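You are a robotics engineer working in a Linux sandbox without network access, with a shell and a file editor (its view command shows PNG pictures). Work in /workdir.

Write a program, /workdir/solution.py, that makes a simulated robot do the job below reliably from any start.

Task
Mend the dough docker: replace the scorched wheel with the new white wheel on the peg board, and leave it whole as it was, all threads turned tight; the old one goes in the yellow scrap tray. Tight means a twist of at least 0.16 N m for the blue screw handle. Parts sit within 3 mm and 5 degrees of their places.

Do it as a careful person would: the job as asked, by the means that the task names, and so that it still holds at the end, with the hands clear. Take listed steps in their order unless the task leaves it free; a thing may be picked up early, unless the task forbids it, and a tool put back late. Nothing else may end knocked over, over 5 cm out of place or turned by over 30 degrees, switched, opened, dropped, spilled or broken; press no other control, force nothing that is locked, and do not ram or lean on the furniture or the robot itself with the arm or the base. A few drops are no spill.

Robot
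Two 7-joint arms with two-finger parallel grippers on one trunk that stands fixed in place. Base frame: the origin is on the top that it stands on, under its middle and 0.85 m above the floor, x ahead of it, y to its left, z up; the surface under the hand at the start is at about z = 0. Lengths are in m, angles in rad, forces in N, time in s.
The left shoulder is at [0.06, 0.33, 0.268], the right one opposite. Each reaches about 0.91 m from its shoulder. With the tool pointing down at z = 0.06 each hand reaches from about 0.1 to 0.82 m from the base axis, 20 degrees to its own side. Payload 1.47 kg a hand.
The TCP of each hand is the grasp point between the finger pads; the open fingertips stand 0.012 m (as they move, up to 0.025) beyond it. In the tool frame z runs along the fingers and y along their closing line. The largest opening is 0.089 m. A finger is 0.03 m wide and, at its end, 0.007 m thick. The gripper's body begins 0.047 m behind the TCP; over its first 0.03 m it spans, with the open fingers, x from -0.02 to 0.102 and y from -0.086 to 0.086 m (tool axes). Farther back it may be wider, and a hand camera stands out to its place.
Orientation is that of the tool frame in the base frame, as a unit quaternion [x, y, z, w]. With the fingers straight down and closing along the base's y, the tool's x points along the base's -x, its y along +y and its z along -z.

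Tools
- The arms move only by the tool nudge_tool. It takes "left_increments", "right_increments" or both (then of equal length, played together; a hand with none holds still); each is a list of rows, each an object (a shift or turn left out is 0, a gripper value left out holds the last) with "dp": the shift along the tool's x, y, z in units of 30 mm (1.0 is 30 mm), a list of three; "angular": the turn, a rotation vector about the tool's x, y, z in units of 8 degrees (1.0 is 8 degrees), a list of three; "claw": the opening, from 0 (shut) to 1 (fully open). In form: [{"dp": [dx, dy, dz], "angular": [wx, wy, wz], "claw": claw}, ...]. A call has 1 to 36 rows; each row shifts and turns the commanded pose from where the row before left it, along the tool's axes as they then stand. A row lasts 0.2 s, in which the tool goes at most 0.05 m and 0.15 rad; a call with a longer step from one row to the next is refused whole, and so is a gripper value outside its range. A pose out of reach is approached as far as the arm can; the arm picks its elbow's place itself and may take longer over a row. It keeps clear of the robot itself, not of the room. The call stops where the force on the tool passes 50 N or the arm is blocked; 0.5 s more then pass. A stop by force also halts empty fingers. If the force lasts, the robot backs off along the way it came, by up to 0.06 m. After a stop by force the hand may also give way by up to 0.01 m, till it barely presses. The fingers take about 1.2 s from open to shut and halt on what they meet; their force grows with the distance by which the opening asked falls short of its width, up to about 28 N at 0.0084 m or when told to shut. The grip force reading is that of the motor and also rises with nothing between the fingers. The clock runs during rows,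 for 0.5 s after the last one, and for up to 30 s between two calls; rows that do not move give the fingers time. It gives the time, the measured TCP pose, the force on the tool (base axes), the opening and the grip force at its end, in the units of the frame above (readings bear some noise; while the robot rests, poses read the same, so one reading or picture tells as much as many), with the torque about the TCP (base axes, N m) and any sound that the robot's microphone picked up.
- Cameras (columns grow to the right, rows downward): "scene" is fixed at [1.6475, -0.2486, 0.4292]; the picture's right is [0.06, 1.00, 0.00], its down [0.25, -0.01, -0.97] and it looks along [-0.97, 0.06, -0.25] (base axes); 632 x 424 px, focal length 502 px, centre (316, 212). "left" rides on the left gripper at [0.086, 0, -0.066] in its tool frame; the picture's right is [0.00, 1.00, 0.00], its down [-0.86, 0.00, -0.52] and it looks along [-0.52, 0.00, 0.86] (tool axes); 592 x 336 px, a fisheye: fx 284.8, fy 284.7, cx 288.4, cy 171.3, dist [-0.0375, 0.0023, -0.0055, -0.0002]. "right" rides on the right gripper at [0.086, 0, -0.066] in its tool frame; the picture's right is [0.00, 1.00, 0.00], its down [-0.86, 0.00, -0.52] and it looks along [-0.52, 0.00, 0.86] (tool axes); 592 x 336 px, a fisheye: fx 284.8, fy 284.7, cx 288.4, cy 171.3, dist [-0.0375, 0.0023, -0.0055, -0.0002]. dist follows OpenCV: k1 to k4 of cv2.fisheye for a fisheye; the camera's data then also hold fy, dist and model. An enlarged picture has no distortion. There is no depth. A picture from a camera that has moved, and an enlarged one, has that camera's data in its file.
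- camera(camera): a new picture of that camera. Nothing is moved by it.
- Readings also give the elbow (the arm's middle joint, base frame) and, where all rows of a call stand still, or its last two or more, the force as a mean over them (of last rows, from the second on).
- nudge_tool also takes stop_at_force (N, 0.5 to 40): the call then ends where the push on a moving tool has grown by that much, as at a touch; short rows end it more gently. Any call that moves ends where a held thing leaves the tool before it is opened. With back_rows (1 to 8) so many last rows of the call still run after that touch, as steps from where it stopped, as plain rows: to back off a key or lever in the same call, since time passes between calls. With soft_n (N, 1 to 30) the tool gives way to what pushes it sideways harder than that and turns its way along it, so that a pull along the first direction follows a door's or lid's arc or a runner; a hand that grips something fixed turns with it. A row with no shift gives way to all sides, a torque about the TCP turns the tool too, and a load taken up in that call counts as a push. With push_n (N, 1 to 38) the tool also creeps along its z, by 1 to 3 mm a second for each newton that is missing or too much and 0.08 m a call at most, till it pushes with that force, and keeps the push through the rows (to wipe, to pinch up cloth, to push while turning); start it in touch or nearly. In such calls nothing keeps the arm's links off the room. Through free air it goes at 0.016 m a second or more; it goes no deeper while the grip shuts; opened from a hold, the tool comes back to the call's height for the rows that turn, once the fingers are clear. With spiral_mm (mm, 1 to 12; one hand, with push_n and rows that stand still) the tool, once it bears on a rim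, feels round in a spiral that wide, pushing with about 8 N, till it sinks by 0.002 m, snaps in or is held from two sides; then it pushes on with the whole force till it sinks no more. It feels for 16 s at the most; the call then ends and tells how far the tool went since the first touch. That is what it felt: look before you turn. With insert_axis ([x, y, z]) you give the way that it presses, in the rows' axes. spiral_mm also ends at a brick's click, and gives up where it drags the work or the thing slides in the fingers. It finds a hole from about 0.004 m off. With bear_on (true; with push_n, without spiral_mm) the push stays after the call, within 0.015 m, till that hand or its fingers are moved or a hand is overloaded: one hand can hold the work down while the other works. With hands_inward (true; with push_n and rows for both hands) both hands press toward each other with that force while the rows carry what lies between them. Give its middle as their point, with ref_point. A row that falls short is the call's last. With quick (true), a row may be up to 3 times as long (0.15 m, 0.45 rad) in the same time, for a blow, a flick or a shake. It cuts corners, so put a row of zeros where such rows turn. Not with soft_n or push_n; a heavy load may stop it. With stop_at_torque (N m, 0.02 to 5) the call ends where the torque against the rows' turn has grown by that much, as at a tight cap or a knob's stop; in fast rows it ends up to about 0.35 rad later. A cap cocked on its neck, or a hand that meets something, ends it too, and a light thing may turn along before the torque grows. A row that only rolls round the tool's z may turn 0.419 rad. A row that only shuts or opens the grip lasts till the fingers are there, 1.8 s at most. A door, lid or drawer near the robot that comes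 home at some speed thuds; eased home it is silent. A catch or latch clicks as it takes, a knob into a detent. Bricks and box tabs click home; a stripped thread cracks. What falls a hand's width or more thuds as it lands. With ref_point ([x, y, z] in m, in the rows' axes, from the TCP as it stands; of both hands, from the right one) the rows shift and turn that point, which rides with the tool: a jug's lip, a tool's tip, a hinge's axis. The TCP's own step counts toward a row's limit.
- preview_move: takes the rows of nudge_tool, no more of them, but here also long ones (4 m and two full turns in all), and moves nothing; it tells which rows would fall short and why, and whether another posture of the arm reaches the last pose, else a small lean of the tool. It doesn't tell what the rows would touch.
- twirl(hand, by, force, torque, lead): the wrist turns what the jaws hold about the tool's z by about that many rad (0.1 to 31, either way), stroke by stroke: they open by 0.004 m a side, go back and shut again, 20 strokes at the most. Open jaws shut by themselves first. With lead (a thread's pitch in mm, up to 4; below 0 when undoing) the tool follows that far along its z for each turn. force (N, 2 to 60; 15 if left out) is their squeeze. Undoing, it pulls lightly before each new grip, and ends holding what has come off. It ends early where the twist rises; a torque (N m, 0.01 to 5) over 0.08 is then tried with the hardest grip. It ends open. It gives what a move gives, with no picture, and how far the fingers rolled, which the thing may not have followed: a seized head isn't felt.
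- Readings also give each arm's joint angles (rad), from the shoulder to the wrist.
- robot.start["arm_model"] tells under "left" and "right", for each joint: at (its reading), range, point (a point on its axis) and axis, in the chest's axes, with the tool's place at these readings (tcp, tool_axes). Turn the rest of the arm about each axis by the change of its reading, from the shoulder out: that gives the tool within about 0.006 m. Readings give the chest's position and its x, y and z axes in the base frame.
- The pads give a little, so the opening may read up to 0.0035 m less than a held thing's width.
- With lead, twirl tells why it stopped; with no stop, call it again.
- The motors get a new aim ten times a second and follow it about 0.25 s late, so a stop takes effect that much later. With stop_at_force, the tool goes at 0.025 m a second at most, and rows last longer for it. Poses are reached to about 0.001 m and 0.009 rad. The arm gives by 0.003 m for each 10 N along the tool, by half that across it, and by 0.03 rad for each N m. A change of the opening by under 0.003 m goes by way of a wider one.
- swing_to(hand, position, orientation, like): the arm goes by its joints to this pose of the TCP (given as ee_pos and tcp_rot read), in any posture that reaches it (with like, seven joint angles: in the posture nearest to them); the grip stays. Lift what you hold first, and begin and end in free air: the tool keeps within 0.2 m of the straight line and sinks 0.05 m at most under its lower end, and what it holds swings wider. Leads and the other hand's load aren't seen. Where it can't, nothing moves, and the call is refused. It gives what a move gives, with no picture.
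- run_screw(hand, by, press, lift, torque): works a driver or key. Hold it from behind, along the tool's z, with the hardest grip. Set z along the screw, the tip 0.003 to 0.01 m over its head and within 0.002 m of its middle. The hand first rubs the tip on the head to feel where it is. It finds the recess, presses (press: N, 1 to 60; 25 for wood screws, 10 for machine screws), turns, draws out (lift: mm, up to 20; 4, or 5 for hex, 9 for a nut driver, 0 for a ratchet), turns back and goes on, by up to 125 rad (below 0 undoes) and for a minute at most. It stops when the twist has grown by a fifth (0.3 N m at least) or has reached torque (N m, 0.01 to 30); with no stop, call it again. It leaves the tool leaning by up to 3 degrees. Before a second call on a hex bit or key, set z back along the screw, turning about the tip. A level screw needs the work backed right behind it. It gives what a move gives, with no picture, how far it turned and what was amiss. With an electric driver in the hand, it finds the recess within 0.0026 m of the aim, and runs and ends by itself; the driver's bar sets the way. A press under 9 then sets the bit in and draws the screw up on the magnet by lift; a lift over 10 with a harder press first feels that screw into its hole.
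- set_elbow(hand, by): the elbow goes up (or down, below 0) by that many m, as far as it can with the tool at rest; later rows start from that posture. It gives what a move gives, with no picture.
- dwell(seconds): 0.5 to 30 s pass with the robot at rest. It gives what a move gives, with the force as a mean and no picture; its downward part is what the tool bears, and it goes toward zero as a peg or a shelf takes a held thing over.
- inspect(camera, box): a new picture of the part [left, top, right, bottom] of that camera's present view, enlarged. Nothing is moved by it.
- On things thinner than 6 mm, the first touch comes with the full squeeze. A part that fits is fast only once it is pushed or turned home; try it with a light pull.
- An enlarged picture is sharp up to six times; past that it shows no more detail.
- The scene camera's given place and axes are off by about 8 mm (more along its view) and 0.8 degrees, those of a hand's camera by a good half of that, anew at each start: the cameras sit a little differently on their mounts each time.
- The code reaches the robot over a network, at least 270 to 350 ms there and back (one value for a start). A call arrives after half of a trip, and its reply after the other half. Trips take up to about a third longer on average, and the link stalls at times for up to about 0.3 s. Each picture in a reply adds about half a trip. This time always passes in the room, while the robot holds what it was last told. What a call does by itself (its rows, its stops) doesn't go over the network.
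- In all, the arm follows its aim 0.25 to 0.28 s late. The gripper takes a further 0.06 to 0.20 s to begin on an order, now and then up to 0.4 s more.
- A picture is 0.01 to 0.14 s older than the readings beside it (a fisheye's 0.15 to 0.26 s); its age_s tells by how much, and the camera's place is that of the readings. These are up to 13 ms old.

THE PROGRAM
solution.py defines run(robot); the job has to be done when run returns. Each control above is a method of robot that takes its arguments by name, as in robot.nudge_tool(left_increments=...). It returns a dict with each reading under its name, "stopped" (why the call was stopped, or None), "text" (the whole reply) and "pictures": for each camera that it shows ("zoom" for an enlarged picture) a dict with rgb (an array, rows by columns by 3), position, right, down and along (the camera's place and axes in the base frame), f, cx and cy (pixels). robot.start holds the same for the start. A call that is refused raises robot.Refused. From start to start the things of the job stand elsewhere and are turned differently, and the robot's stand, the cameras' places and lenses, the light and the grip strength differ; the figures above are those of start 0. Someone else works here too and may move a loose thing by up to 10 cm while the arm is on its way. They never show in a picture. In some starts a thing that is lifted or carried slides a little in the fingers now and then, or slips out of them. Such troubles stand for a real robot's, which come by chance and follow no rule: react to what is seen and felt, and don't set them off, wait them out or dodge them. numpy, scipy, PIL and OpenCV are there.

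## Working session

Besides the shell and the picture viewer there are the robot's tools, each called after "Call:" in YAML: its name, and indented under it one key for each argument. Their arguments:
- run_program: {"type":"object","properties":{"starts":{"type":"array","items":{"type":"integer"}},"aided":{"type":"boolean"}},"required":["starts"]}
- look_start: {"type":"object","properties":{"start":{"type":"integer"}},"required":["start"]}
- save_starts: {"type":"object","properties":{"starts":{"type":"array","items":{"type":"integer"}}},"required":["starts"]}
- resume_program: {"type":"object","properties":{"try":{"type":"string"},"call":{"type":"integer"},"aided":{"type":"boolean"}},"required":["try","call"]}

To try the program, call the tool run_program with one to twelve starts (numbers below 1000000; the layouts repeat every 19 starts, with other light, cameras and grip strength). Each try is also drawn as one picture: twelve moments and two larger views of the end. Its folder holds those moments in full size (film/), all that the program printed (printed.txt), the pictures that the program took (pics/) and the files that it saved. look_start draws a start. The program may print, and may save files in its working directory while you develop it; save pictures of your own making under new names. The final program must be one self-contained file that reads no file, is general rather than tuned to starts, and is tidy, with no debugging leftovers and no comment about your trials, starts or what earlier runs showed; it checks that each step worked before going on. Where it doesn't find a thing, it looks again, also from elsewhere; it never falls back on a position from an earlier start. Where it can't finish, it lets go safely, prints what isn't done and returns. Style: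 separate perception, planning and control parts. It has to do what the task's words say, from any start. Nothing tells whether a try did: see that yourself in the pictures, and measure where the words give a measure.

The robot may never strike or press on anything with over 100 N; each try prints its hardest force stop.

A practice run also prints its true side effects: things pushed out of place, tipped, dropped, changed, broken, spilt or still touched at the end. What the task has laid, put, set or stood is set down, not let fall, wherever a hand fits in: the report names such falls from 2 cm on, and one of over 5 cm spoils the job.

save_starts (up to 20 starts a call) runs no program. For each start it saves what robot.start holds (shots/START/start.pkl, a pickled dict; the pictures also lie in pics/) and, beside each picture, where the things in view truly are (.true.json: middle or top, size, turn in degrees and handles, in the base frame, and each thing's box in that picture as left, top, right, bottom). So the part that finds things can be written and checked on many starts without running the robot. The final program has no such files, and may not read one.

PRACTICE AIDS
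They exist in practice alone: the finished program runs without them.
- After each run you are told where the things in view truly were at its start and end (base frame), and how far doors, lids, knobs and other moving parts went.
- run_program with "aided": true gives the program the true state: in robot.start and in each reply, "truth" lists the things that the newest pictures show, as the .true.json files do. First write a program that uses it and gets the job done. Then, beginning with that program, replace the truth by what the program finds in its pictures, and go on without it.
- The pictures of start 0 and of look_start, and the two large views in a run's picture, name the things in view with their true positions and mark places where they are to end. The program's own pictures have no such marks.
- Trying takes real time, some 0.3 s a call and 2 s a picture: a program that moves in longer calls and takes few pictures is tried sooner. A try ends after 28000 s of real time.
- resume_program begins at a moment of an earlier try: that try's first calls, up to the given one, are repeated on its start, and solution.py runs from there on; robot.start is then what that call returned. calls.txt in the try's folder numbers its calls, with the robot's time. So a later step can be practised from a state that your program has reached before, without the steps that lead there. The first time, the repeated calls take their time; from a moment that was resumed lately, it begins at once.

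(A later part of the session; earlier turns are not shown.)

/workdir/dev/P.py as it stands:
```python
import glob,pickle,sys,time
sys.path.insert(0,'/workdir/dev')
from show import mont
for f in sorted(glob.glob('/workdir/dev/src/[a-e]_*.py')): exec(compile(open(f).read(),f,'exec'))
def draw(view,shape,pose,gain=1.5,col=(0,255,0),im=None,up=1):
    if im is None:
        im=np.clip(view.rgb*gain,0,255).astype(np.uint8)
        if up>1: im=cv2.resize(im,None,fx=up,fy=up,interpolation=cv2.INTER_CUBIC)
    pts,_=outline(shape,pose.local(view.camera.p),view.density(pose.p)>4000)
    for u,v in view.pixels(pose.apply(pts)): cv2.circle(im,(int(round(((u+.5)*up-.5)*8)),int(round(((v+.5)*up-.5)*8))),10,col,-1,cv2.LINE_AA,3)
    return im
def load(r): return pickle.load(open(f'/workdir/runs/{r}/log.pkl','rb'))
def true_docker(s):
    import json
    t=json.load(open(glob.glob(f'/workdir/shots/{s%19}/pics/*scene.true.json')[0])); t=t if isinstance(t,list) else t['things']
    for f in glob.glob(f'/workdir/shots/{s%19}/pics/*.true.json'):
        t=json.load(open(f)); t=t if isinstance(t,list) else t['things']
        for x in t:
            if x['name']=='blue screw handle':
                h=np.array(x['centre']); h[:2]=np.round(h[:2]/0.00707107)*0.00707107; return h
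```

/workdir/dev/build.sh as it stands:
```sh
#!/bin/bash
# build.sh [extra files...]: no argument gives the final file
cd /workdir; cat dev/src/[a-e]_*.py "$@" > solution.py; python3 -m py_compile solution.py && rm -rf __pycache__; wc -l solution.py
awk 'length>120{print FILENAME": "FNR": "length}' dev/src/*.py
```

```bash
cd /workdir; dev/build.sh; cat tmp/t37.py; cat tmp/rec.py; cat dev/wrap.py; cat dev/inject.py; ls runs | tail -30
```

```text
1864 solution.py
from rec import *
import re
from PIL import Image
ims=[]
for run in ['016_start46','016_start49','016_start51','016_start53','016_start56','017_start68','017_start71','017_start60']:
    L=open(f'/workdir/runs/{run}/log.txt').read().split('\n')
    cams=[(int(l[1:l.index(']')]),'left' in l) for l in L if re.match(r'\[\d+\] camera',l)]
    err=[cam_error(run,0),cam_error(run,-1)]
    T=TableMap(); use=cams[:2]
    if run[:3]=='017': use=use+[c for c in cams if not c[1]][:2]
    for n,left in use:
        v=view(run,n,err[not left]); T.add(v)
    v=view(run,use[-1][0] if run[:3]=='017' else use[0][0],err[run[:3]=='017'])
    im=np.clip(sample(v.rgb,v.pixels(T.points))*1.3,0,255)*v.shows(T.points)[...,None]
    im[T.bare]=im[T.bare]*0.5+[0,110,0]; im[T.extent()&~T.bare]=im[T.extent()&~T.bare]*0.6+[100,0,0]
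    ims.append(cv2.resize(im[::-1,::-1].astype(np.uint8),None,fx=2,fy=2,interpolation=cv2.INTER_NEAREST))
ims.append(ims[0]*0)
Image.fromarray(np.vstack([np.hstack(ims[i:i+3]) for i in (0,3,6)])).save('a.png')
from geo import *
import os
SH={s.name:s for s in (HANDLE,COLLAR,SPACER,WHEEL,SCORCHED,TRAY)}
def recs(run,name,n=None):
    return [(m,a,t) for nm,m,a,t in pickle.load(open(f'/workdir/runs/{run}/rec.pkl','rb')) if nm==name and (n is None or m==n)]
def view(run,n,err): return View(pic(run,name_of(run,n)),err)


# ---- development logging only ----
import sys, time, traceback, pickle
_out = None
_truth = []
_n = [0]
_rec = []
def _log(*a): print(*a, file=_out)
def _r(v, k=4): return ' '.join(f'{x:.{k}f}' for x in np.ravel(v))
_NAMES = {'handle': 'blue screw handle', 'collar': 'steel collar', 'spacer': 'red spacer', 'scrap tray': 'yellow scrap tray'}
def _vs(shape, pose):
    c = [t for t in _truth if t['name'] == _NAMES.get(shape.name, shape.name) and 'centre' in t]
    if not c: return ''
    t = min(c, key=lambda t: np.linalg.norm(t['centre'] - pose.p))
    return f"err {_r((pose.p - t['centre']) * 1e3, 1)} yaw {wrap(pose.yaw - t['yaw'] * DEG, shape.period or TURN) / DEG:.0f} ttilt {t.get('tilt')}"
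def _show(shape, s, frame=None):
    p = frame @ s.pose if frame else s.pose
    return f'{shape.name} q {s.quality:.2f} p {_r(s.pose.p)} tilt {p.tilt / DEG:.1f} yaw {p.yaw / DEG:.0f} {_vs(shape, p)}'
class _Robot:
    def __init__(s, robot):
        s._r = robot; s.start = robot.start; s.Refused = robot.Refused; s.t0 = time.time(); s.clock = 0
        _truth[:] = robot.start.get('truth') or []
    def __getattr__(s, name):
        def call(**k):
            t = time.time()
            try: r = getattr(s._r, name)(**k)
            except s.Refused as e:
                _log('REFUSED', name, e); raise
            _n[0] += 1
            if r.get('truth'): _truth[:] = r['truth']
            if name in ('camera', 'inspect'):
                _log(f'[{_n[0]}] {name} {k}'); return r
            a = k.get('hand') or ('left' if 'left_increments' in k else 'right')
            rows = k.get(a + '_increments', [])
            st = Stance.of(Pose(r[a + '_ee_pos'], Rotation.from_quat(r[a + '_tcp_rot']).as_matrix()))
            fn = [f.name for f in traceback.extract_stack()[-6:-1] if f.name not in ('play', 'call', 'inner', '<lambda>', '_nudge')]
            extra = [l[:150] for l in r['text'].split('\n') if not l.startswith(('left_', 'right_', 'chest', 'clock', 'stopped')) and 'joints allow' not in l and 'truth' not in l[:8]]
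            _log(f"[{_n[0]}] {time.time() - s.t0:.0f}/{r['clock']:.0f} {a[0]} {'.'.join(fn[-2:])} n{len(rows)} p {_r(st.p)} y{st.yaw / DEG:.0f} p{st.pitch / DEG:.0f} w {r[a + '_gripper_width']:.4f} f {_r(r.get(a + '_mean force', r[a + '_contact_force']), 1)} tz {r[a + '_torque'][2]:.2f} q {_r(r[a + '_joint angles'], 1)}",
                 'STOP ' + r['stopped'].split(':')[0][11:17] + r['stopped'].split(':')[-1][:28] if r['stopped'] else '', extra or '')
            return r
        return call
def _patch(name, report, when=None):
    f = globals()[name]
    def inner(*a, **k):
        if when and not when(*a, **k): return f(*a, **k)
        t = time.process_time(); r = f(*a, **k)
        _log(f'    {name} {time.process_time() - t:.1f}s', report(r, *a, **k))
        _rec.append((name, _n[0], [x.error if isinstance(x, View) else None if isinstance(x, list) else (x.p, x.R) if isinstance(x, Pose) else x.name if isinstance(x, Shape) else (x.name, x.pose.p, x.pose.R, x.loose) if isinstance(x, Part) else x for x in a], list(_truth)))
        if len(_rec) % 10 == 0: pickle.dump(_rec, open('rec.pkl', 'wb'))
        return r
    globals()[name] = inner
_patch('see_again', lambda r, v, part, *a: _show(part.shape, r))
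_patch('see_in_hand', lambda r, v, sh, tool, exp: _show(sh, r, tool) + f' slid {_r((r.pose.p - exp.p) * 1e3, 1)}')
_patch('see_on_spindle', lambda r, v, sh, *a: _show(sh, r))
_patch('see_dropped', lambda r, v, sh, *a: [_show(sh, x) for x in r[:4]])
_patch('see_upright', lambda r, v, sh, p, half, *a: [_show(sh, x) for x in r[:2]] if half > 0.05 else '')
_patch('calibrated', lambda r, v, sh, *a: _show(sh, r[0]) + f' cam {_r(r[1][:3] * 1e3, 1)} {_r(r[1][3:] / DEG, 2)}')
_patch('spikes_present', lambda r, v, sh, pose: [round(pose.yaw / DEG + 30 * k) % 360 for k in r])
_patch('shows_hole', lambda r, *a: r)
_patch('sightings', lambda r, v, sh, *a, **k: [_show(sh, x) for x in r[:1]], lambda v, sh, *a, **k: sh is TRAY)
_patch('see_any_way', lambda r, v, sh, *a: _show(sh, r))
_patch('is_bare_round', lambda r, *a: r)
def _method(cls, name):
    f = getattr(cls, name)
    def inner(self, *a, **k):
        _log(f'== {name}', *[x.name for x in a if hasattr(x, 'name')])
        return f(self, *a, **k)
    setattr(cls, name, inner)
for _m in 'survey examine move park put_in_tray put_on_spindle recover search let_go calibrate make_room'.split(): _method(Job, _m)
for _m in 'take unscrew screw tighten stretch drag'.split(): _method(Hand, _m)
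_print = print
def print(*a, file=None):
    _print(*a, file=_out)
    if file is None: _print(*a)
_run = run
def run(robot):
    global _out
    _out = open('log.txt', 'w', buffering=1)
    r = _Robot(robot)
    try: _run(r)
    except Exception: print(traceback.format_exc(limit=-4))
    pickle.dump(_rec, open('rec.pkl', 'wb'))
    print(f'{_n[0]} calls, {time.time() - r.t0:.0f} s')


# ---- development only: drops parts on purpose to practise the recovery ----
_jobs = []
_init = Job.__init__
def _keep(self, robot):
    _jobs.append(self); _init(self, robot)
Job.__init__ = _keep
_HAZARD, _MOST = 1 / 150, 4
_state = dict(n=0, rng=None)
def _nudge(s, **k):
    call = _Robot.__getattr__(s, 'nudge_tool')
    if _state['rng'] is None: _state['rng'] = np.random.default_rng(int(np.sum(s.start['pictures']['left']['rgb'])))
    a = 'left' if 'left_increments' in k else 'right'
    job = _jobs[0]; hand = [h for h in job.hands if h.name == a][0]; rows = k[a + '_increments']
    if hand.load and _state['n'] < _MOST:
        pose = hand.pose
        for i, row in enumerate(rows):
            dp = np.array(row.get('dp', [0, 0, 0])) * 0.03
            pose = pose @ Pose(dp, rotation(np.array(row.get('angular', [0, 0, 0])) * 8 * DEG))
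            at = (pose @ hand.load.pose).p; foot = at[2] - hand.load.part.shape.height / 2
            free = foot > STUD_TOP + 0.003 if level_distance(at, job.scene.docker) < 0.01 else foot > 0.02
            if 'near' not in _state: _state['near'] = _state['rng'].uniform(0.015, 0.075)
            aimed = hand.load.part.shape is SCORCHED and level_distance(at, job.scene.tray.p) < _state['near']
            if aimed: _state['near'] = 0
            if free and np.linalg.norm(dp) > 0.003 and (aimed or _state['rng'].random() < _HAZARD):
                _state['n'] += 1
                _log(f'DROP {hand.load.part.name} at {_r(at)} rel {_r(at - job.scene.docker * [1, 1, 0], 3)}')
                j = max(0, i - 1)
                rows = rows[:j] + [dict(rows[j], claw=min(1, (hand.opening + 0.012) / WIDEST))] + rows[j + 1:j + 3]
                call(**dict(k, **{a + '_increments': rows}))
                r = dict(call(**{a + '_increments': [{}] * 3})); r['stopped'] = 'the held thing left the tool'
                return r
    return call(**k)
_Robot.nudge_tool = _nudge
014_start46
014_start47
014_start48
014_start49
014_start50
015_start46
016_start46
016_start49
016_start50
016_start51
016_start52
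016_start53
016_start54
016_start55
016_start56
016_start57
016_start58
016_start59
017_start60
017_start61
017_start62
017_start63
017_start64
017_start65
017_start66
017_start67
017_start68
017_start69
017_start70
017_start71
```

```bash
cd /workdir; cat dev/mock.py; cat tmp/ed.py; cat dev/lg.sh tmp/f.sh
```

```text
import P, json, random, traceback
from P import *
class Refused(Exception): pass
class T:
    def __init__(s,shape,pose): s.shape,s.pose=shape,pose
class Mock:
    Refused=Refused
    def __init__(s,n,slip=0,seed=0,verbose=False):
        s.start=pickle.load(open(f'/workdir/shots/{n}/start.pkl','rb')); s.v=verbose; s.rng=np.random.default_rng(seed); s.slip=slip
        s.d=true_docker(n); st=s.start
        chest=Pose(st['chest position'],np.array(st['chest axes']).T)
        s.L={a:Linkage(st['arm_model'][a],chest) for a in('left','right')}
        s.pose={a:Pose(st[a+'_ee_pos'],Rotation.from_quat(st[a+'_tcp_rot']).as_matrix()) for a in s.L}
        s.q={a:np.array(st[a+'_joint angles']) for a in s.L}; s.w={a:0.089 for a in s.L}; s.held={a:None for a in s.L}
        tr=[x for f in glob.glob(f'/workdir/shots/{n}/pics/*.true.json') for x in json.load(open(f))['things']]
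        nw=[x for x in tr if x['name']=='white wheel' and x['centre'][2]<0.05][0]
        s.things=[T(sh,Pose.upright(at_height(s.d,z),135*DEG)) for sh,z in ((HANDLE,HANDLE_HEIGHT),)+STACK[:3]+((SCORCHED,0.1823),)]
        s.things+=[T(WHEEL,Pose.upright(nw['centre'],nw['yaw']*DEG)),T(TRAY,Pose.upright(at_height(s.d+[0.134,-0.149,0],0.0125),135*DEG))]
        s.board=np.array(nw['centre']); s.turns=6.0; s.clock=0; s.calls=0; s.pics=0; s.tq=0; s.short=0; s.swings=0; s.drops=[]
    def reply(s,stopped=None,**k):
        r=dict(stopped=stopped,**k); s.calls+=1
        for a in s.L:
            r.update({a+'_ee_pos':s.pose[a].p,a+'_tcp_rot':Rotation.from_matrix(s.pose[a].R).as_quat(),a+'_joint angles':s.q[a].copy(),a+'_gripper_width':s.w[a],a+'_contact_force':[0,0,0],a+'_torque':[0,0,s.tq]})
        return r
    def floor(s,t):
        p=t.pose.p
        if level_distance(p,s.d)<0.004:
            if t.shape is HANDLE: return 0.237 if s.turns<=0 else 0
            return max([0.1754]+[o.pose.p[2]+o.shape.height/2 for o in s.things if o is not t and level_distance(o.pose.p,s.d)<0.004 and o.pose.p[2]<p[2]])
        return 0.004 if level_distance(p,s.things[-1].pose.p)<0.04 else 0
    def nudge_tool(s,left_increments=None,right_increments=None,**k):
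        a='left' if left_increments else 'right'; rows=left_increments or right_increments; assert 1<=len(rows)<=36; s.clock+=0.85
        for row in rows:
            dp=np.array(row.get('dp',[0,0,0]))*0.03; w=np.array(row.get('angular',[0,0,0]))*8*DEG
            assert np.linalg.norm(dp)<=0.05 and (np.linalg.norm(w)<=0.15 or (np.linalg.norm(w[:2])<1e-9 and abs(w[2])<=0.419)),(dp,w)
        for row in rows:
            dp=np.array(row.get('dp',[0,0,0]))*0.03; w=np.array(row.get('angular',[0,0,0]))*8*DEG; s.clock+=0.2
            old=s.pose[a]; new=old@Pose(dp,rotation(w)); st=Stance.of(new); L=s.L[a]
            if np.any(dp) or np.any(w):
                q7=s.q[a][6]+wrap(L.twist(st)-s.q[a][6]); q=L.solve(Stance(st.p,st.yaw,st.pitch))
                if q is None:
                    lim=L.limits.copy(); L.limits=lim*[[1],[1],[1],[1],[1],[1],[9]]; q=L.solve(st); L.limits=lim
                    if q is None: print('   (hard reach',a,np.round(st.p,3),round(st.yaw/DEG),round(st.pitch/DEG),')') if s.v else 0; s.short+=0.01; q=s.q[a].copy(); q[6]=q7
                q[6]=q7+wrap(q[6]-q7)
                if abs(q[6])>3.05: s.short+=1; return s.reply(**{a+' hand out of reach':1})
                h=s.held[a]
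                if h:
                    t,rel=h; np_=new@rel; threaded=t.shape is HANDLE and level_distance(t.pose.p,s.d)<0.004 and t.pose.p[2]<0.2755
                    if threaded:
                        dy=wrap(np_.yaw-t.pose.yaw); 
                        if s.turns>0 and abs(dy)<1e-3 and np_.p[2]>t.pose.p[2]+5e-4: assert 'stop_at_force' in k; return s.reply('force')
                        s.turns=max(0,s.turns-dy/TURN); s.tq=0.28*(s.turns>5.99)
                    low=np_.apply(t.shape.corners)[:,2].min()
                    if np_.p[2]<t.pose.p[2]-1e-4 and low<s.floor(t)-0.0005 and not (threaded and abs(dy)>1e-3):
                        assert 'stop_at_force' in k,('crash',t.shape.name,np_.p,low); return s.reply('force')
                    t.pose=np_
                s.pose[a]=new; s.q[a]=q
                low=new.apply(np.vstack([finger_points(s.w[a]),BODY_POINTS]))[:,2].min()
                if low<-0.002:
                    assert 'stop_at_force' in k,('table',low); return s.reply('force')
                if h and s.tq and 'stop_at_torque' in k and dy<0: return s.reply('torque')
                if h and np.linalg.norm(dp)>0.015 and s.rng.random()<s.slip:
                    s.held[a]=None; s.w[a]=0
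                    while True:
                        p=t.pose.p+s.rng.normal(0,0.04,3)
                        if (p-s.d)[:2]@[.707,.707]<0.06 and level_distance(p,s.d)>0.04+t.shape.reach*(3 if t.shape is HANDLE else 1) and all(level_distance(p,o.pose.p)>o.shape.reach+t.shape.reach+0.01 for o in s.things if o is not t): break
                    t.pose=Pose.on_side(at_height(p,t.shape.width/2),s.rng.uniform(0,TURN)) if (t.shape is HANDLE or s.rng.random()<0.6) and not t.shape.spike_tip else Pose.upright(at_height(p,t.shape.height/2),s.rng.uniform(0,TURN))
                    s.drops.append((t.shape.name,np.round(p[:2]-s.d[:2],2).tolist(),round(heading(t.pose.R[:,2])/DEG) if t.pose.tilt>1 else None)); return s.reply('the held thing left the tool')
            if 'claw' in row:
                s.clock+=0.8
                if row['claw']==0:
                    t=min(s.things[:-1],key=lambda t:np.linalg.norm(t.pose.p-new.apply(np.array([0,0,0.02]))))
                    if np.linalg.norm(t.pose.p-new.p)<0.04: s.held[a]=(t,new.inverse()@t.pose); s.w[a]=t.shape.width
                    else: s.w[a]=0
                else:
                    if s.held[a]:
                        t=s.held[a][0]
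                        if t.shape is HANDLE and t.pose.tilt>80*DEG: t.pose=Pose.on_side(at_height(t.pose.p,.013),heading(t.pose.R[:,2]))
                        elif level_distance(t.pose.p,s.d)>0.004:
                            assert t.pose.tilt<(8 if t.shape is HANDLE else 51)*DEG and (t.shape is not HANDLE or t.pose.R[2,2]>0)
                            t.pose=Pose.upright(at_height(t.pose.p,s.floor(t)+t.shape.height/2),t.pose.yaw)
                            if s.v: print('   put',t.shape.name,np.round(t.pose.p,3),a,round(Stance.of(new).yaw/DEG),round(Stance.of(new).pitch/DEG))
                    s.held[a]=None; s.w[a]=row['claw']*0.089; s.tq=0
        return s.reply()
    def swing_to(s,hand,position,orientation,like):
        s.pose[hand]=Pose(position,Rotation.from_quat(orientation).as_matrix()); s.q[hand]=np.array(like); s.clock+=2; s.swings+=1
        if s.held[hand]: s.held[hand][0].pose=s.pose[hand]@s.held[hand][1]
        return s.reply()
    def pic(s,a):
        p=dict(s.start['pictures'][a]); m=Pose(s.start[a+'_ee_pos'],Rotation.from_quat(s.start[a+'_tcp_rot']).as_matrix()).inverse()@Camera(p,np.zeros(6)).given; c=s.pose[a]@m
        p.update(position=c.p,right=c.R[:,0],down=c.R[:,1],along=c.R[:,2]); s.pics+=1; return p
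    def camera(s,camera): return dict(pictures={camera:s.pic(camera)})
    def inspect(s,camera,box): assert 0<=box[0]<box[2]<=592 and 0<=box[1]<box[3]<=336,box; return dict(pictures=dict(zoom=s.pic(camera)))
def patch(m):
    def sightings(view,shape,guesses,half,slack,axes=None,places=3,tries=2):
        o=[]
        for t in m.things:
            if t.shape==shape and view.shows(t.pose.p) and (t.pose.tilt>1)==(guesses[0].tilt>1) and any(level_distance(t.pose.p,g.p)<half*1.2+0.002 and abs(t.pose.p[2]-g.p[2])<0.005 for g in guesses):
                o.append(Sighting(Pose.upright(t.pose.p,t.pose.yaw%(shape.period or 1)) if t.pose.tilt<1 else Pose.on_side(t.pose.p,heading(t.pose.R[:,2])%math.pi),0.8))
        return o
    P.sightings=sightings
    def near(view,shape,pose,half=0,depth=0):
        t=[t for t in m.things if t.shape==shape and np.linalg.norm(t.pose.p-pose.p)<0.015 and view.shows(t.pose.p)]
        return Sighting(Pose(t[0].pose.p,pose.R),0.8) if t else Sighting(pose,0)
    P.see_near=near
    P.see_any_way=lambda view,shape,point,half: best_of(P.see_dropped(view,shape,point,half),Pose.upright(point))
    def in_hand(view,shape,tool,exp):
        rel=[h for h in m.held.values() if h][0][1]; assert view.shows((tool@rel).p); return Sighting(exp,0.8)
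    P.see_in_hand=in_hand
    P.calibrated=lambda views,shape,pose,slack:(Sighting(min((t.pose for t in m.things),key=lambda p:np.linalg.norm(p.p-pose.p)),0.8),np.zeros(6))
    P.spikes_present=lambda v,sh,pose:np.array([round((a*DEG-pose.yaw)/(30*DEG))%12 for a in (45,105,135,225,255,315)])
    P.shows_hole=lambda v,sh,pose: sh is not HANDLE or m.things[0].pose.local(v.camera.p)[2]<0
    P.is_bare_round=lambda *a:True
    def bare(view,pts):
        g=pts[...,:2]; br=m.d[:2]+[-0.198,-0.212]; u=np.array([math.cos(147*DEG),math.sin(147*DEG)])
        b=view.shows(pts)&((g-m.d[:2])@[.707,.707]<0.08)&(np.linalg.norm(g-br-np.clip((g-br)@u,-.105,.105)[...,None]*u,axis=-1)>0.03)
        for p,r in [(m.d,0.07),(m.board,0.055),(m.things[-1].pose.p,0.08),([0,0],0.08),([.06,.33],0.09),([.06,-.33],0.09)]: b&=level_distance(pts,p)>r
        return b
    P.looks_bare=bare
def trial(n,slip=0,seed=0,v=False):
    m=Mock(n,slip,seed,v); patch(m); t=time.time()
    import io,contextlib
    buf=io.StringIO()
    with contextlib.redirect_stdout(sys.stdout if v else buf):
        try: P.run(m)
        except Exception: print(traceback.format_exc(limit=-3))
    out=[l for l in buf.getvalue().split('\n') if l and 'slipped' not in l]
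    print(n,seed,f'sim {m.clock:.0f} calls {m.calls} pics {m.pics} swings {m.swings} short {m.short:.2f} cpu {time.time()-t:.0f}',m.drops,out)
if __name__=='__main__':
    a=sys.argv
    if a[1]=='v': trial(int(a[2]),float(a[3]),int(a[4]),True)
    else:
        for n in range(int(a[1]),int(a[2])): trial(n%19,float(a[3]),n)
def edit(p,*pairs):
    p='/workdir/dev/'+p; s=open(p).read()
    for a,b in zip(pairs[::2],pairs[1::2]):
        assert s.count(a)==1,(s.count(a),a[:80]); s=s.replace(a,b)
    open(p,'w').write(s)
def between(p,a,b,new):
    p='/workdir/dev/'+p; s=open(p).read(); assert s.count(a)==1,(s.count(a),a); i=s.index(a); j=s.index(b,i+1) if b else len(s); open(p,'w').write(s[:i]+new+s[j:])
#!/bin/bash
# lg.sh RUN FROM TO : compact log between two call numbers
awk -v a=$2 -v b=$3 '/^\[[0-9]+\]/{n=substr($1,2)+0} n>=a&&n<=b' /workdir/runs/$1/log.txt | grep -v -E '^\[[0-9]+\] (inspect|camera)|see_upright [0-9.]+s $' | awk '/see_on_spindle/{h=$0;next} /see_again/{h=""} h!=""{print h;h=""} {print}' | sed -E -e 's/ q( -?[0-9]\.[0-9]){7}//; s/^\[([0-9]+)\] [0-9]+\/[0-9]+/\1/; s/ [0-9.]+s / /; s/ ttilt 0//; s/ tilt 0.0//; s/row [0-9]+ +the force on the tool chang/F/; s/0\.([0-9]{4})/.\1/g; s/ p-?0 / /; s/^ +/ /' | cut -c1-${4:-170}
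#!/bin/bash
sed -n "$2,$3p" /workdir/runs/$1/log.txt | grep -v -E '^\[[0-9]+\] (inspect|camera)|see_upright' | sed -E -e 's/ q( -?[0-9]\.[0-9]){7}//; s/^\[([0-9]+)\] [0-9]+\/[0-9]+/\1/; s/ [0-9.]+s / /; s/ ttilt 0//; s/ tilt 0.0//; s/row [0-9]+ +the force on the tool chang/F/; s/0\.([0-9]{4})/.\1/g; s/ p-?0 / /; s/^ +/ /; s/scorched wheel/sw/g; s/\[.stops so far[^]]*\]//' | cut -c1-${4:-130}
```

```bash
cd /workdir/tmp; cat geo.py; python3 t37.py; ls ../runs/017_start68 ../runs/017_start68/film; head -c 2500 ../shots/0/pics/000_scene.true.json
```

```text
import sys; sys.path.insert(0,'/workdir/dev')
from P import *
import json
def pic(run,name):
    d=json.load(open(f'/workdir/runs/{run}/pics/{name}.json')); d['rgb']=cv2.imread(f'/workdir/runs/{run}/pics/{name}.png')[...,::-1].copy(); return d
def cam_error(run,which=0):
    l=[x for x in open(f'/workdir/runs/{run}/log.txt') if 'calibrated' in x and 'q 0.00' not in x][which].split('cam')[1].split()
    return np.array([float(x) for x in l])*([1e-3]*3+[DEG]*3)
def ortho(v,c,z,half=0.08,n=400,yaw=135*DEG):
    g=np.linspace(-half,half,n); X,Y=np.meshgrid(g,g); pts=Pose.upright(at_height(c,z),yaw).apply(np.stack([X,-Y,0*X],-1))
    im=np.clip(sample(v.rgb,v.pixels(pts))*1.6,0,255).astype(np.uint8)
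    for k in range(0,n,int(n*0.01/2/half)): im[k,::4]=(0,255,0); im[::4,k]=(0,255,0)
    return im
if 0:
    r='010_start26'; e=cam_error(r); v=View(pic(r,'247_left'),e); v2=View(pic(r,'229_left'),e)
    mont([ortho(v,[.431,.021],0.005),ortho(v,[.431,.021],0.06),ortho(v,[.26,.209],0.008,yaw=118*DEG),ortho(v2,[.431,.021],0.005),ortho(v2,[.431,.021],0.0,0.16),ortho(v2,[.26,.209],0.008,yaw=118*DEG)],3,400,'/workdir/tmp/a.png')
def name_of(run,n):
    """picture file of log call n"""
    import os,re
    k=sum(1 for l in open(f'/workdir/runs/{run}/log.txt') if re.match(r'\[\d+\] (inspect|camera)',l) and int(l[1:l.index(']')])<=n)
    return sorted(f[:-4] for f in os.listdir(f'/workdir/runs/{run}/pics') if f.endswith('png') and not f.startswith('000'))[k-1]
def sheet(items,cols,H,g=1.5):
    mont([np.clip(pic(r,name_of(r,n))['rgb']*g,0,255).astype(np.uint8) for r,n in items],cols,H,'/workdir/tmp/a.png',[f'{r[-2:]}:{n}' for r,n in items])
../runs/017_start68:
calls.txt
film
film.png
log.txt
pics
printed.txt
rec.pkl
solution.py

../runs/017_start68/film:
00_0s.png
01_44s.png
02_91s.png
03_116s.png
04_151s.png
05_218s.png
06_273s.png
07_384s.png
08_518s.png
09_669s.png
10_919s.png
11_1003s.png
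{"time_s": 0.0, "things": [{"name": "white wheel", "centre": [0.537, -0.014, 0.105], "size": [0.056, 0.056, 0.014], "yaw": 135.0, "tilt": 0, "foot_top_z": [0.098, 0.112], "box": [371, 221, 395, 231]}, {"name": "red spacer", "centre": [0.537, -0.014, 0.118], "size": [0.026, 0.026, 0.012], "yaw": 135.0, "tilt": 0, "foot_top_z": [0.112, 0.124], "box": [377, 219, 389, 224]}, {"name": "white wheel", "centre": [0.537, -0.014, 0.131], "size": [0.056, 0.056, 0.014], "yaw": 135.0, "tilt": 0, "foot_top_z": [0.124, 0.138], "box": [371, 210, 396, 220]}, {"name": "red spacer", "centre": [0.537, -0.014, 0.144], "size": [0.026, 0.026, 0.012], "yaw": 135.0, "tilt": 0, "foot_top_z": [0.138, 0.15], "box": [378, 208, 389, 213]}, {"name": "white wheel", "centre": [0.537, -0.014, 0.157], "size": [0.056, 0.056, 0.014], "yaw": 135.0, "tilt": 0, "foot_top_z": [0.15, 0.164], "box": [372, 200, 396, 209]}, {"name": "red spacer", "centre": [0.537, -0.014, 0.169], "size": [0.026, 0.026, 0.012], "yaw": 135.0, "tilt": 0, "foot_top_z": [0.163, 0.175], "box": [378, 197, 390, 202]}, {"name": "white wheel", "centre": [0.403, 0.084, 0.027], "size": [0.056, 0.056, 0.014], "yaw": 137.0, "tilt": 0, "foot_top_z": [0.02, 0.034], "box": [398, 234, 419, 244]}, {"name": "red spacer", "centre": [0.537, -0.014, 0.195], "size": [0.026, 0.026, 0.012], "yaw": 135.0, "tilt": 0, "foot_top_z": [0.189, 0.201], "box": [379, 186, 390, 191]}, {"name": "white wheel", "centre": [0.537, -0.014, 0.208], "size": [0.056, 0.056, 0.014], "yaw": 135.0, "tilt": 0, "foot_top_z": [0.201, 0.215], "box": [373, 178, 397, 187]}, {"name": "steel collar", "centre": [0.537, -0.014, 0.221], "size": [0.034, 0.034, 0.012], "yaw": 135.0, "tilt": 0, "foot_top_z": [0.215, 0.227], "box": [378, 173, 393, 180]}, {"name": "blue screw handle", "centre": [0.537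, -0.014, 0.267], "size": [0.03, 0.026, 0.074], "yaw": 135.0, "tilt": 0, "foot_top_z": [0.23, 0.304], "box": [379, 139, 394, 174]}, {"name": "scorched wheel", "centre": [0.537, -0.014, 0.182], "size": [0.056, 0.056, 0.014], "yaw": 135.0, "tilt": 0, "foot_top_z": [0.175, 0.189], "box": [372, 189, 395, 198]}, {"name": "docker scrap", "top": [0.672, -0.163, 0.004], "size": [0.114, 0.094], "yaw": 135.0}]}
```

View /workdir/start0/pics/000_scene.png

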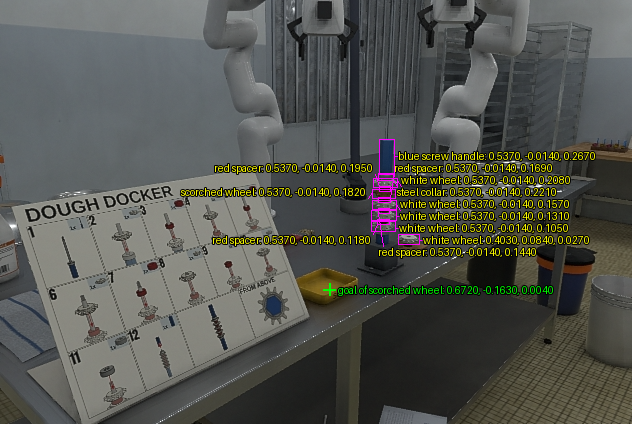

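View /workdir/tmp/a.png

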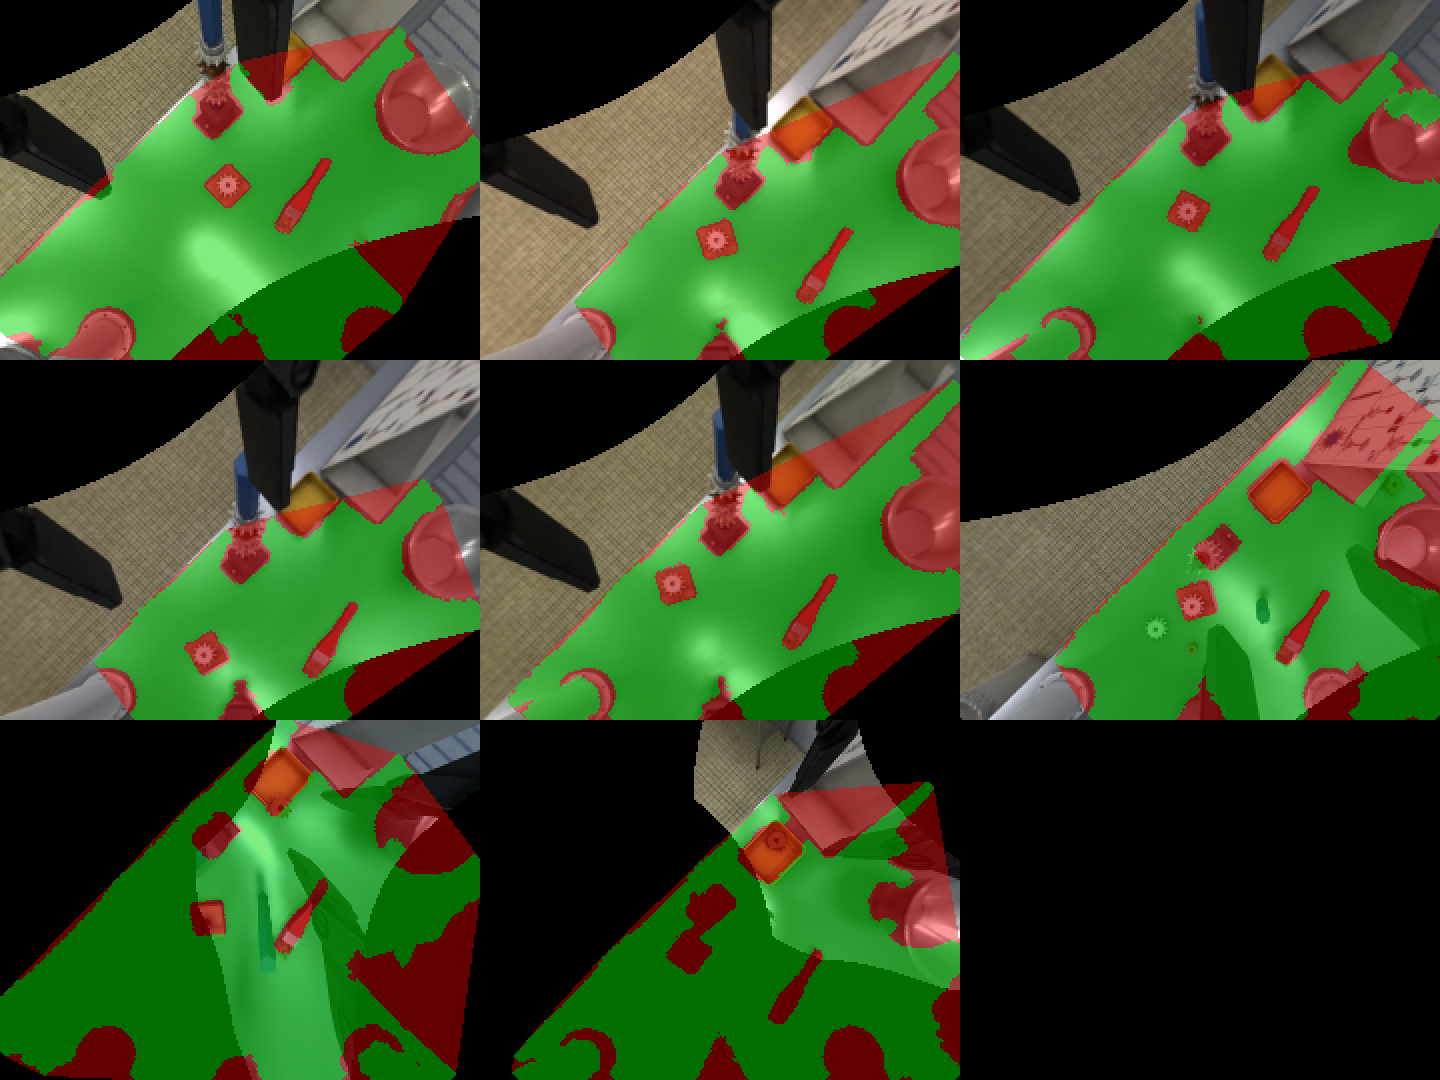

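```bash
cd /workdir; for s in 64 68 71; do echo "--- $s"; grep -n -E "DROP|Trying|Looking|Stopped|passed|leant|While" runs/017_start$s/log.txt | cut -c1-230 | head -24; done
```

```text
--- 64
212:DROP scorched wheel at 0.5232 -0.0911 0.1783 rel 0.092 -0.113 0.178
215:Trying again: the scorched wheel slipped out of the right hand.
251:[169] 1270/414 r settle.follow n7 p 0.5731 -0.1283 0.0733 y-45 p-27 w 0.0562 f 0.1 0.1 -0.2 tz -0.03 q 0.4 0.7 -0.2 1.6 0.6 1.2 -2.4  ['the right forearm leant on something, up to 20 N']
252:[170] 1272/415 r settle.follow n3 p 0.5687 -0.1250 0.0734 y-45 p-28 w 0.0562 f 0.2 0.3 -0.4 tz 0.02 q 0.4 0.6 -0.2 1.6 0.6 1.2 -2.4  ['the right forearm leant on something, up to 30 N']
253:[171] 1274/416 r settle.follow n3 p 0.5681 -0.1277 0.0727 y-45 p-28 w 0.0562 f -0.1 0.2 -0.1 tz -0.04 q 0.4 0.6 -0.2 1.6 0.6 1.2 -2.4  ['the right forearm leant on something, up to 42 N', 'hardest press of base, trunk or arm s
254:[172] 1276/418 r settle.follow n3 p 0.5697 -0.1278 0.0731 y-45 p-28 w 0.0562 f 0.1 -0.3 -0.4 tz 0.02 q 0.4 0.6 -0.2 1.6 0.6 1.2 -2.4  ['the right forearm leant on something, up to 54 N', 'hardest press of base, trunk or arm so
255:Trying again: the right hand does not come to its place.
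257:[173] 1278/420 r rise.follow n6 p 0.5584 -0.1285 0.1298 y-45 p-29 w 0.0562 f -0.4 0.3 0.1 tz -0.01 q 0.4 0.6 -0.2 1.6 0.5 1.4 -2.3  ['the right forearm leant on something, up to 54 N', 'hardest press of base, trunk or arm so f
457:DROP handle at 0.2679 -0.0584 0.0651 rel -0.164 -0.081 0.065
460:Trying again: the handle slipped out of the left hand.
--- 68
215:DROP scorched wheel at 0.4757 -0.0996 0.2714 rel 0.044 -0.051 0.271
218:Trying again: the scorched wheel slipped out of the right hand.
228:Looking from elsewhere: the right hand was stopped.
249:Looking from elsewhere: the right hand does not get to its place.
286:Trying again: the fingers met something on their way to the scorched wheel.
303:DROP scorched wheel at 0.5636 -0.2362 0.0856 rel 0.132 -0.188 0.086
306:Trying again: the scorched wheel slipped out of the right hand.
341:Trying again: the right hand finds no steady aim.
350:Trying again: the fingers met something on their way to the scorched wheel.
358:Trying again: the right hand has no stance for that.
--- 71
210:DROP scorched wheel at 0.7000 -0.0884 0.2011 rel 0.091 -0.144 0.201
213:Trying again: the scorched wheel slipped out of the right hand.
243:DROP scorched wheel at 0.6845 -0.0909 0.0516 rel 0.076 -0.147 0.052
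246:Trying again: the scorched wheel slipped out of the right hand.
269:Trying again: the scorched wheel is not where it was.
292:Looking from elsewhere: the right hand was stopped.
341:Stopped: the scorched wheel is nowhere to be seen. Not done: putting the scorched wheel in the tray; putting the new wheel and the other rings on; screwing the handle tight.
```

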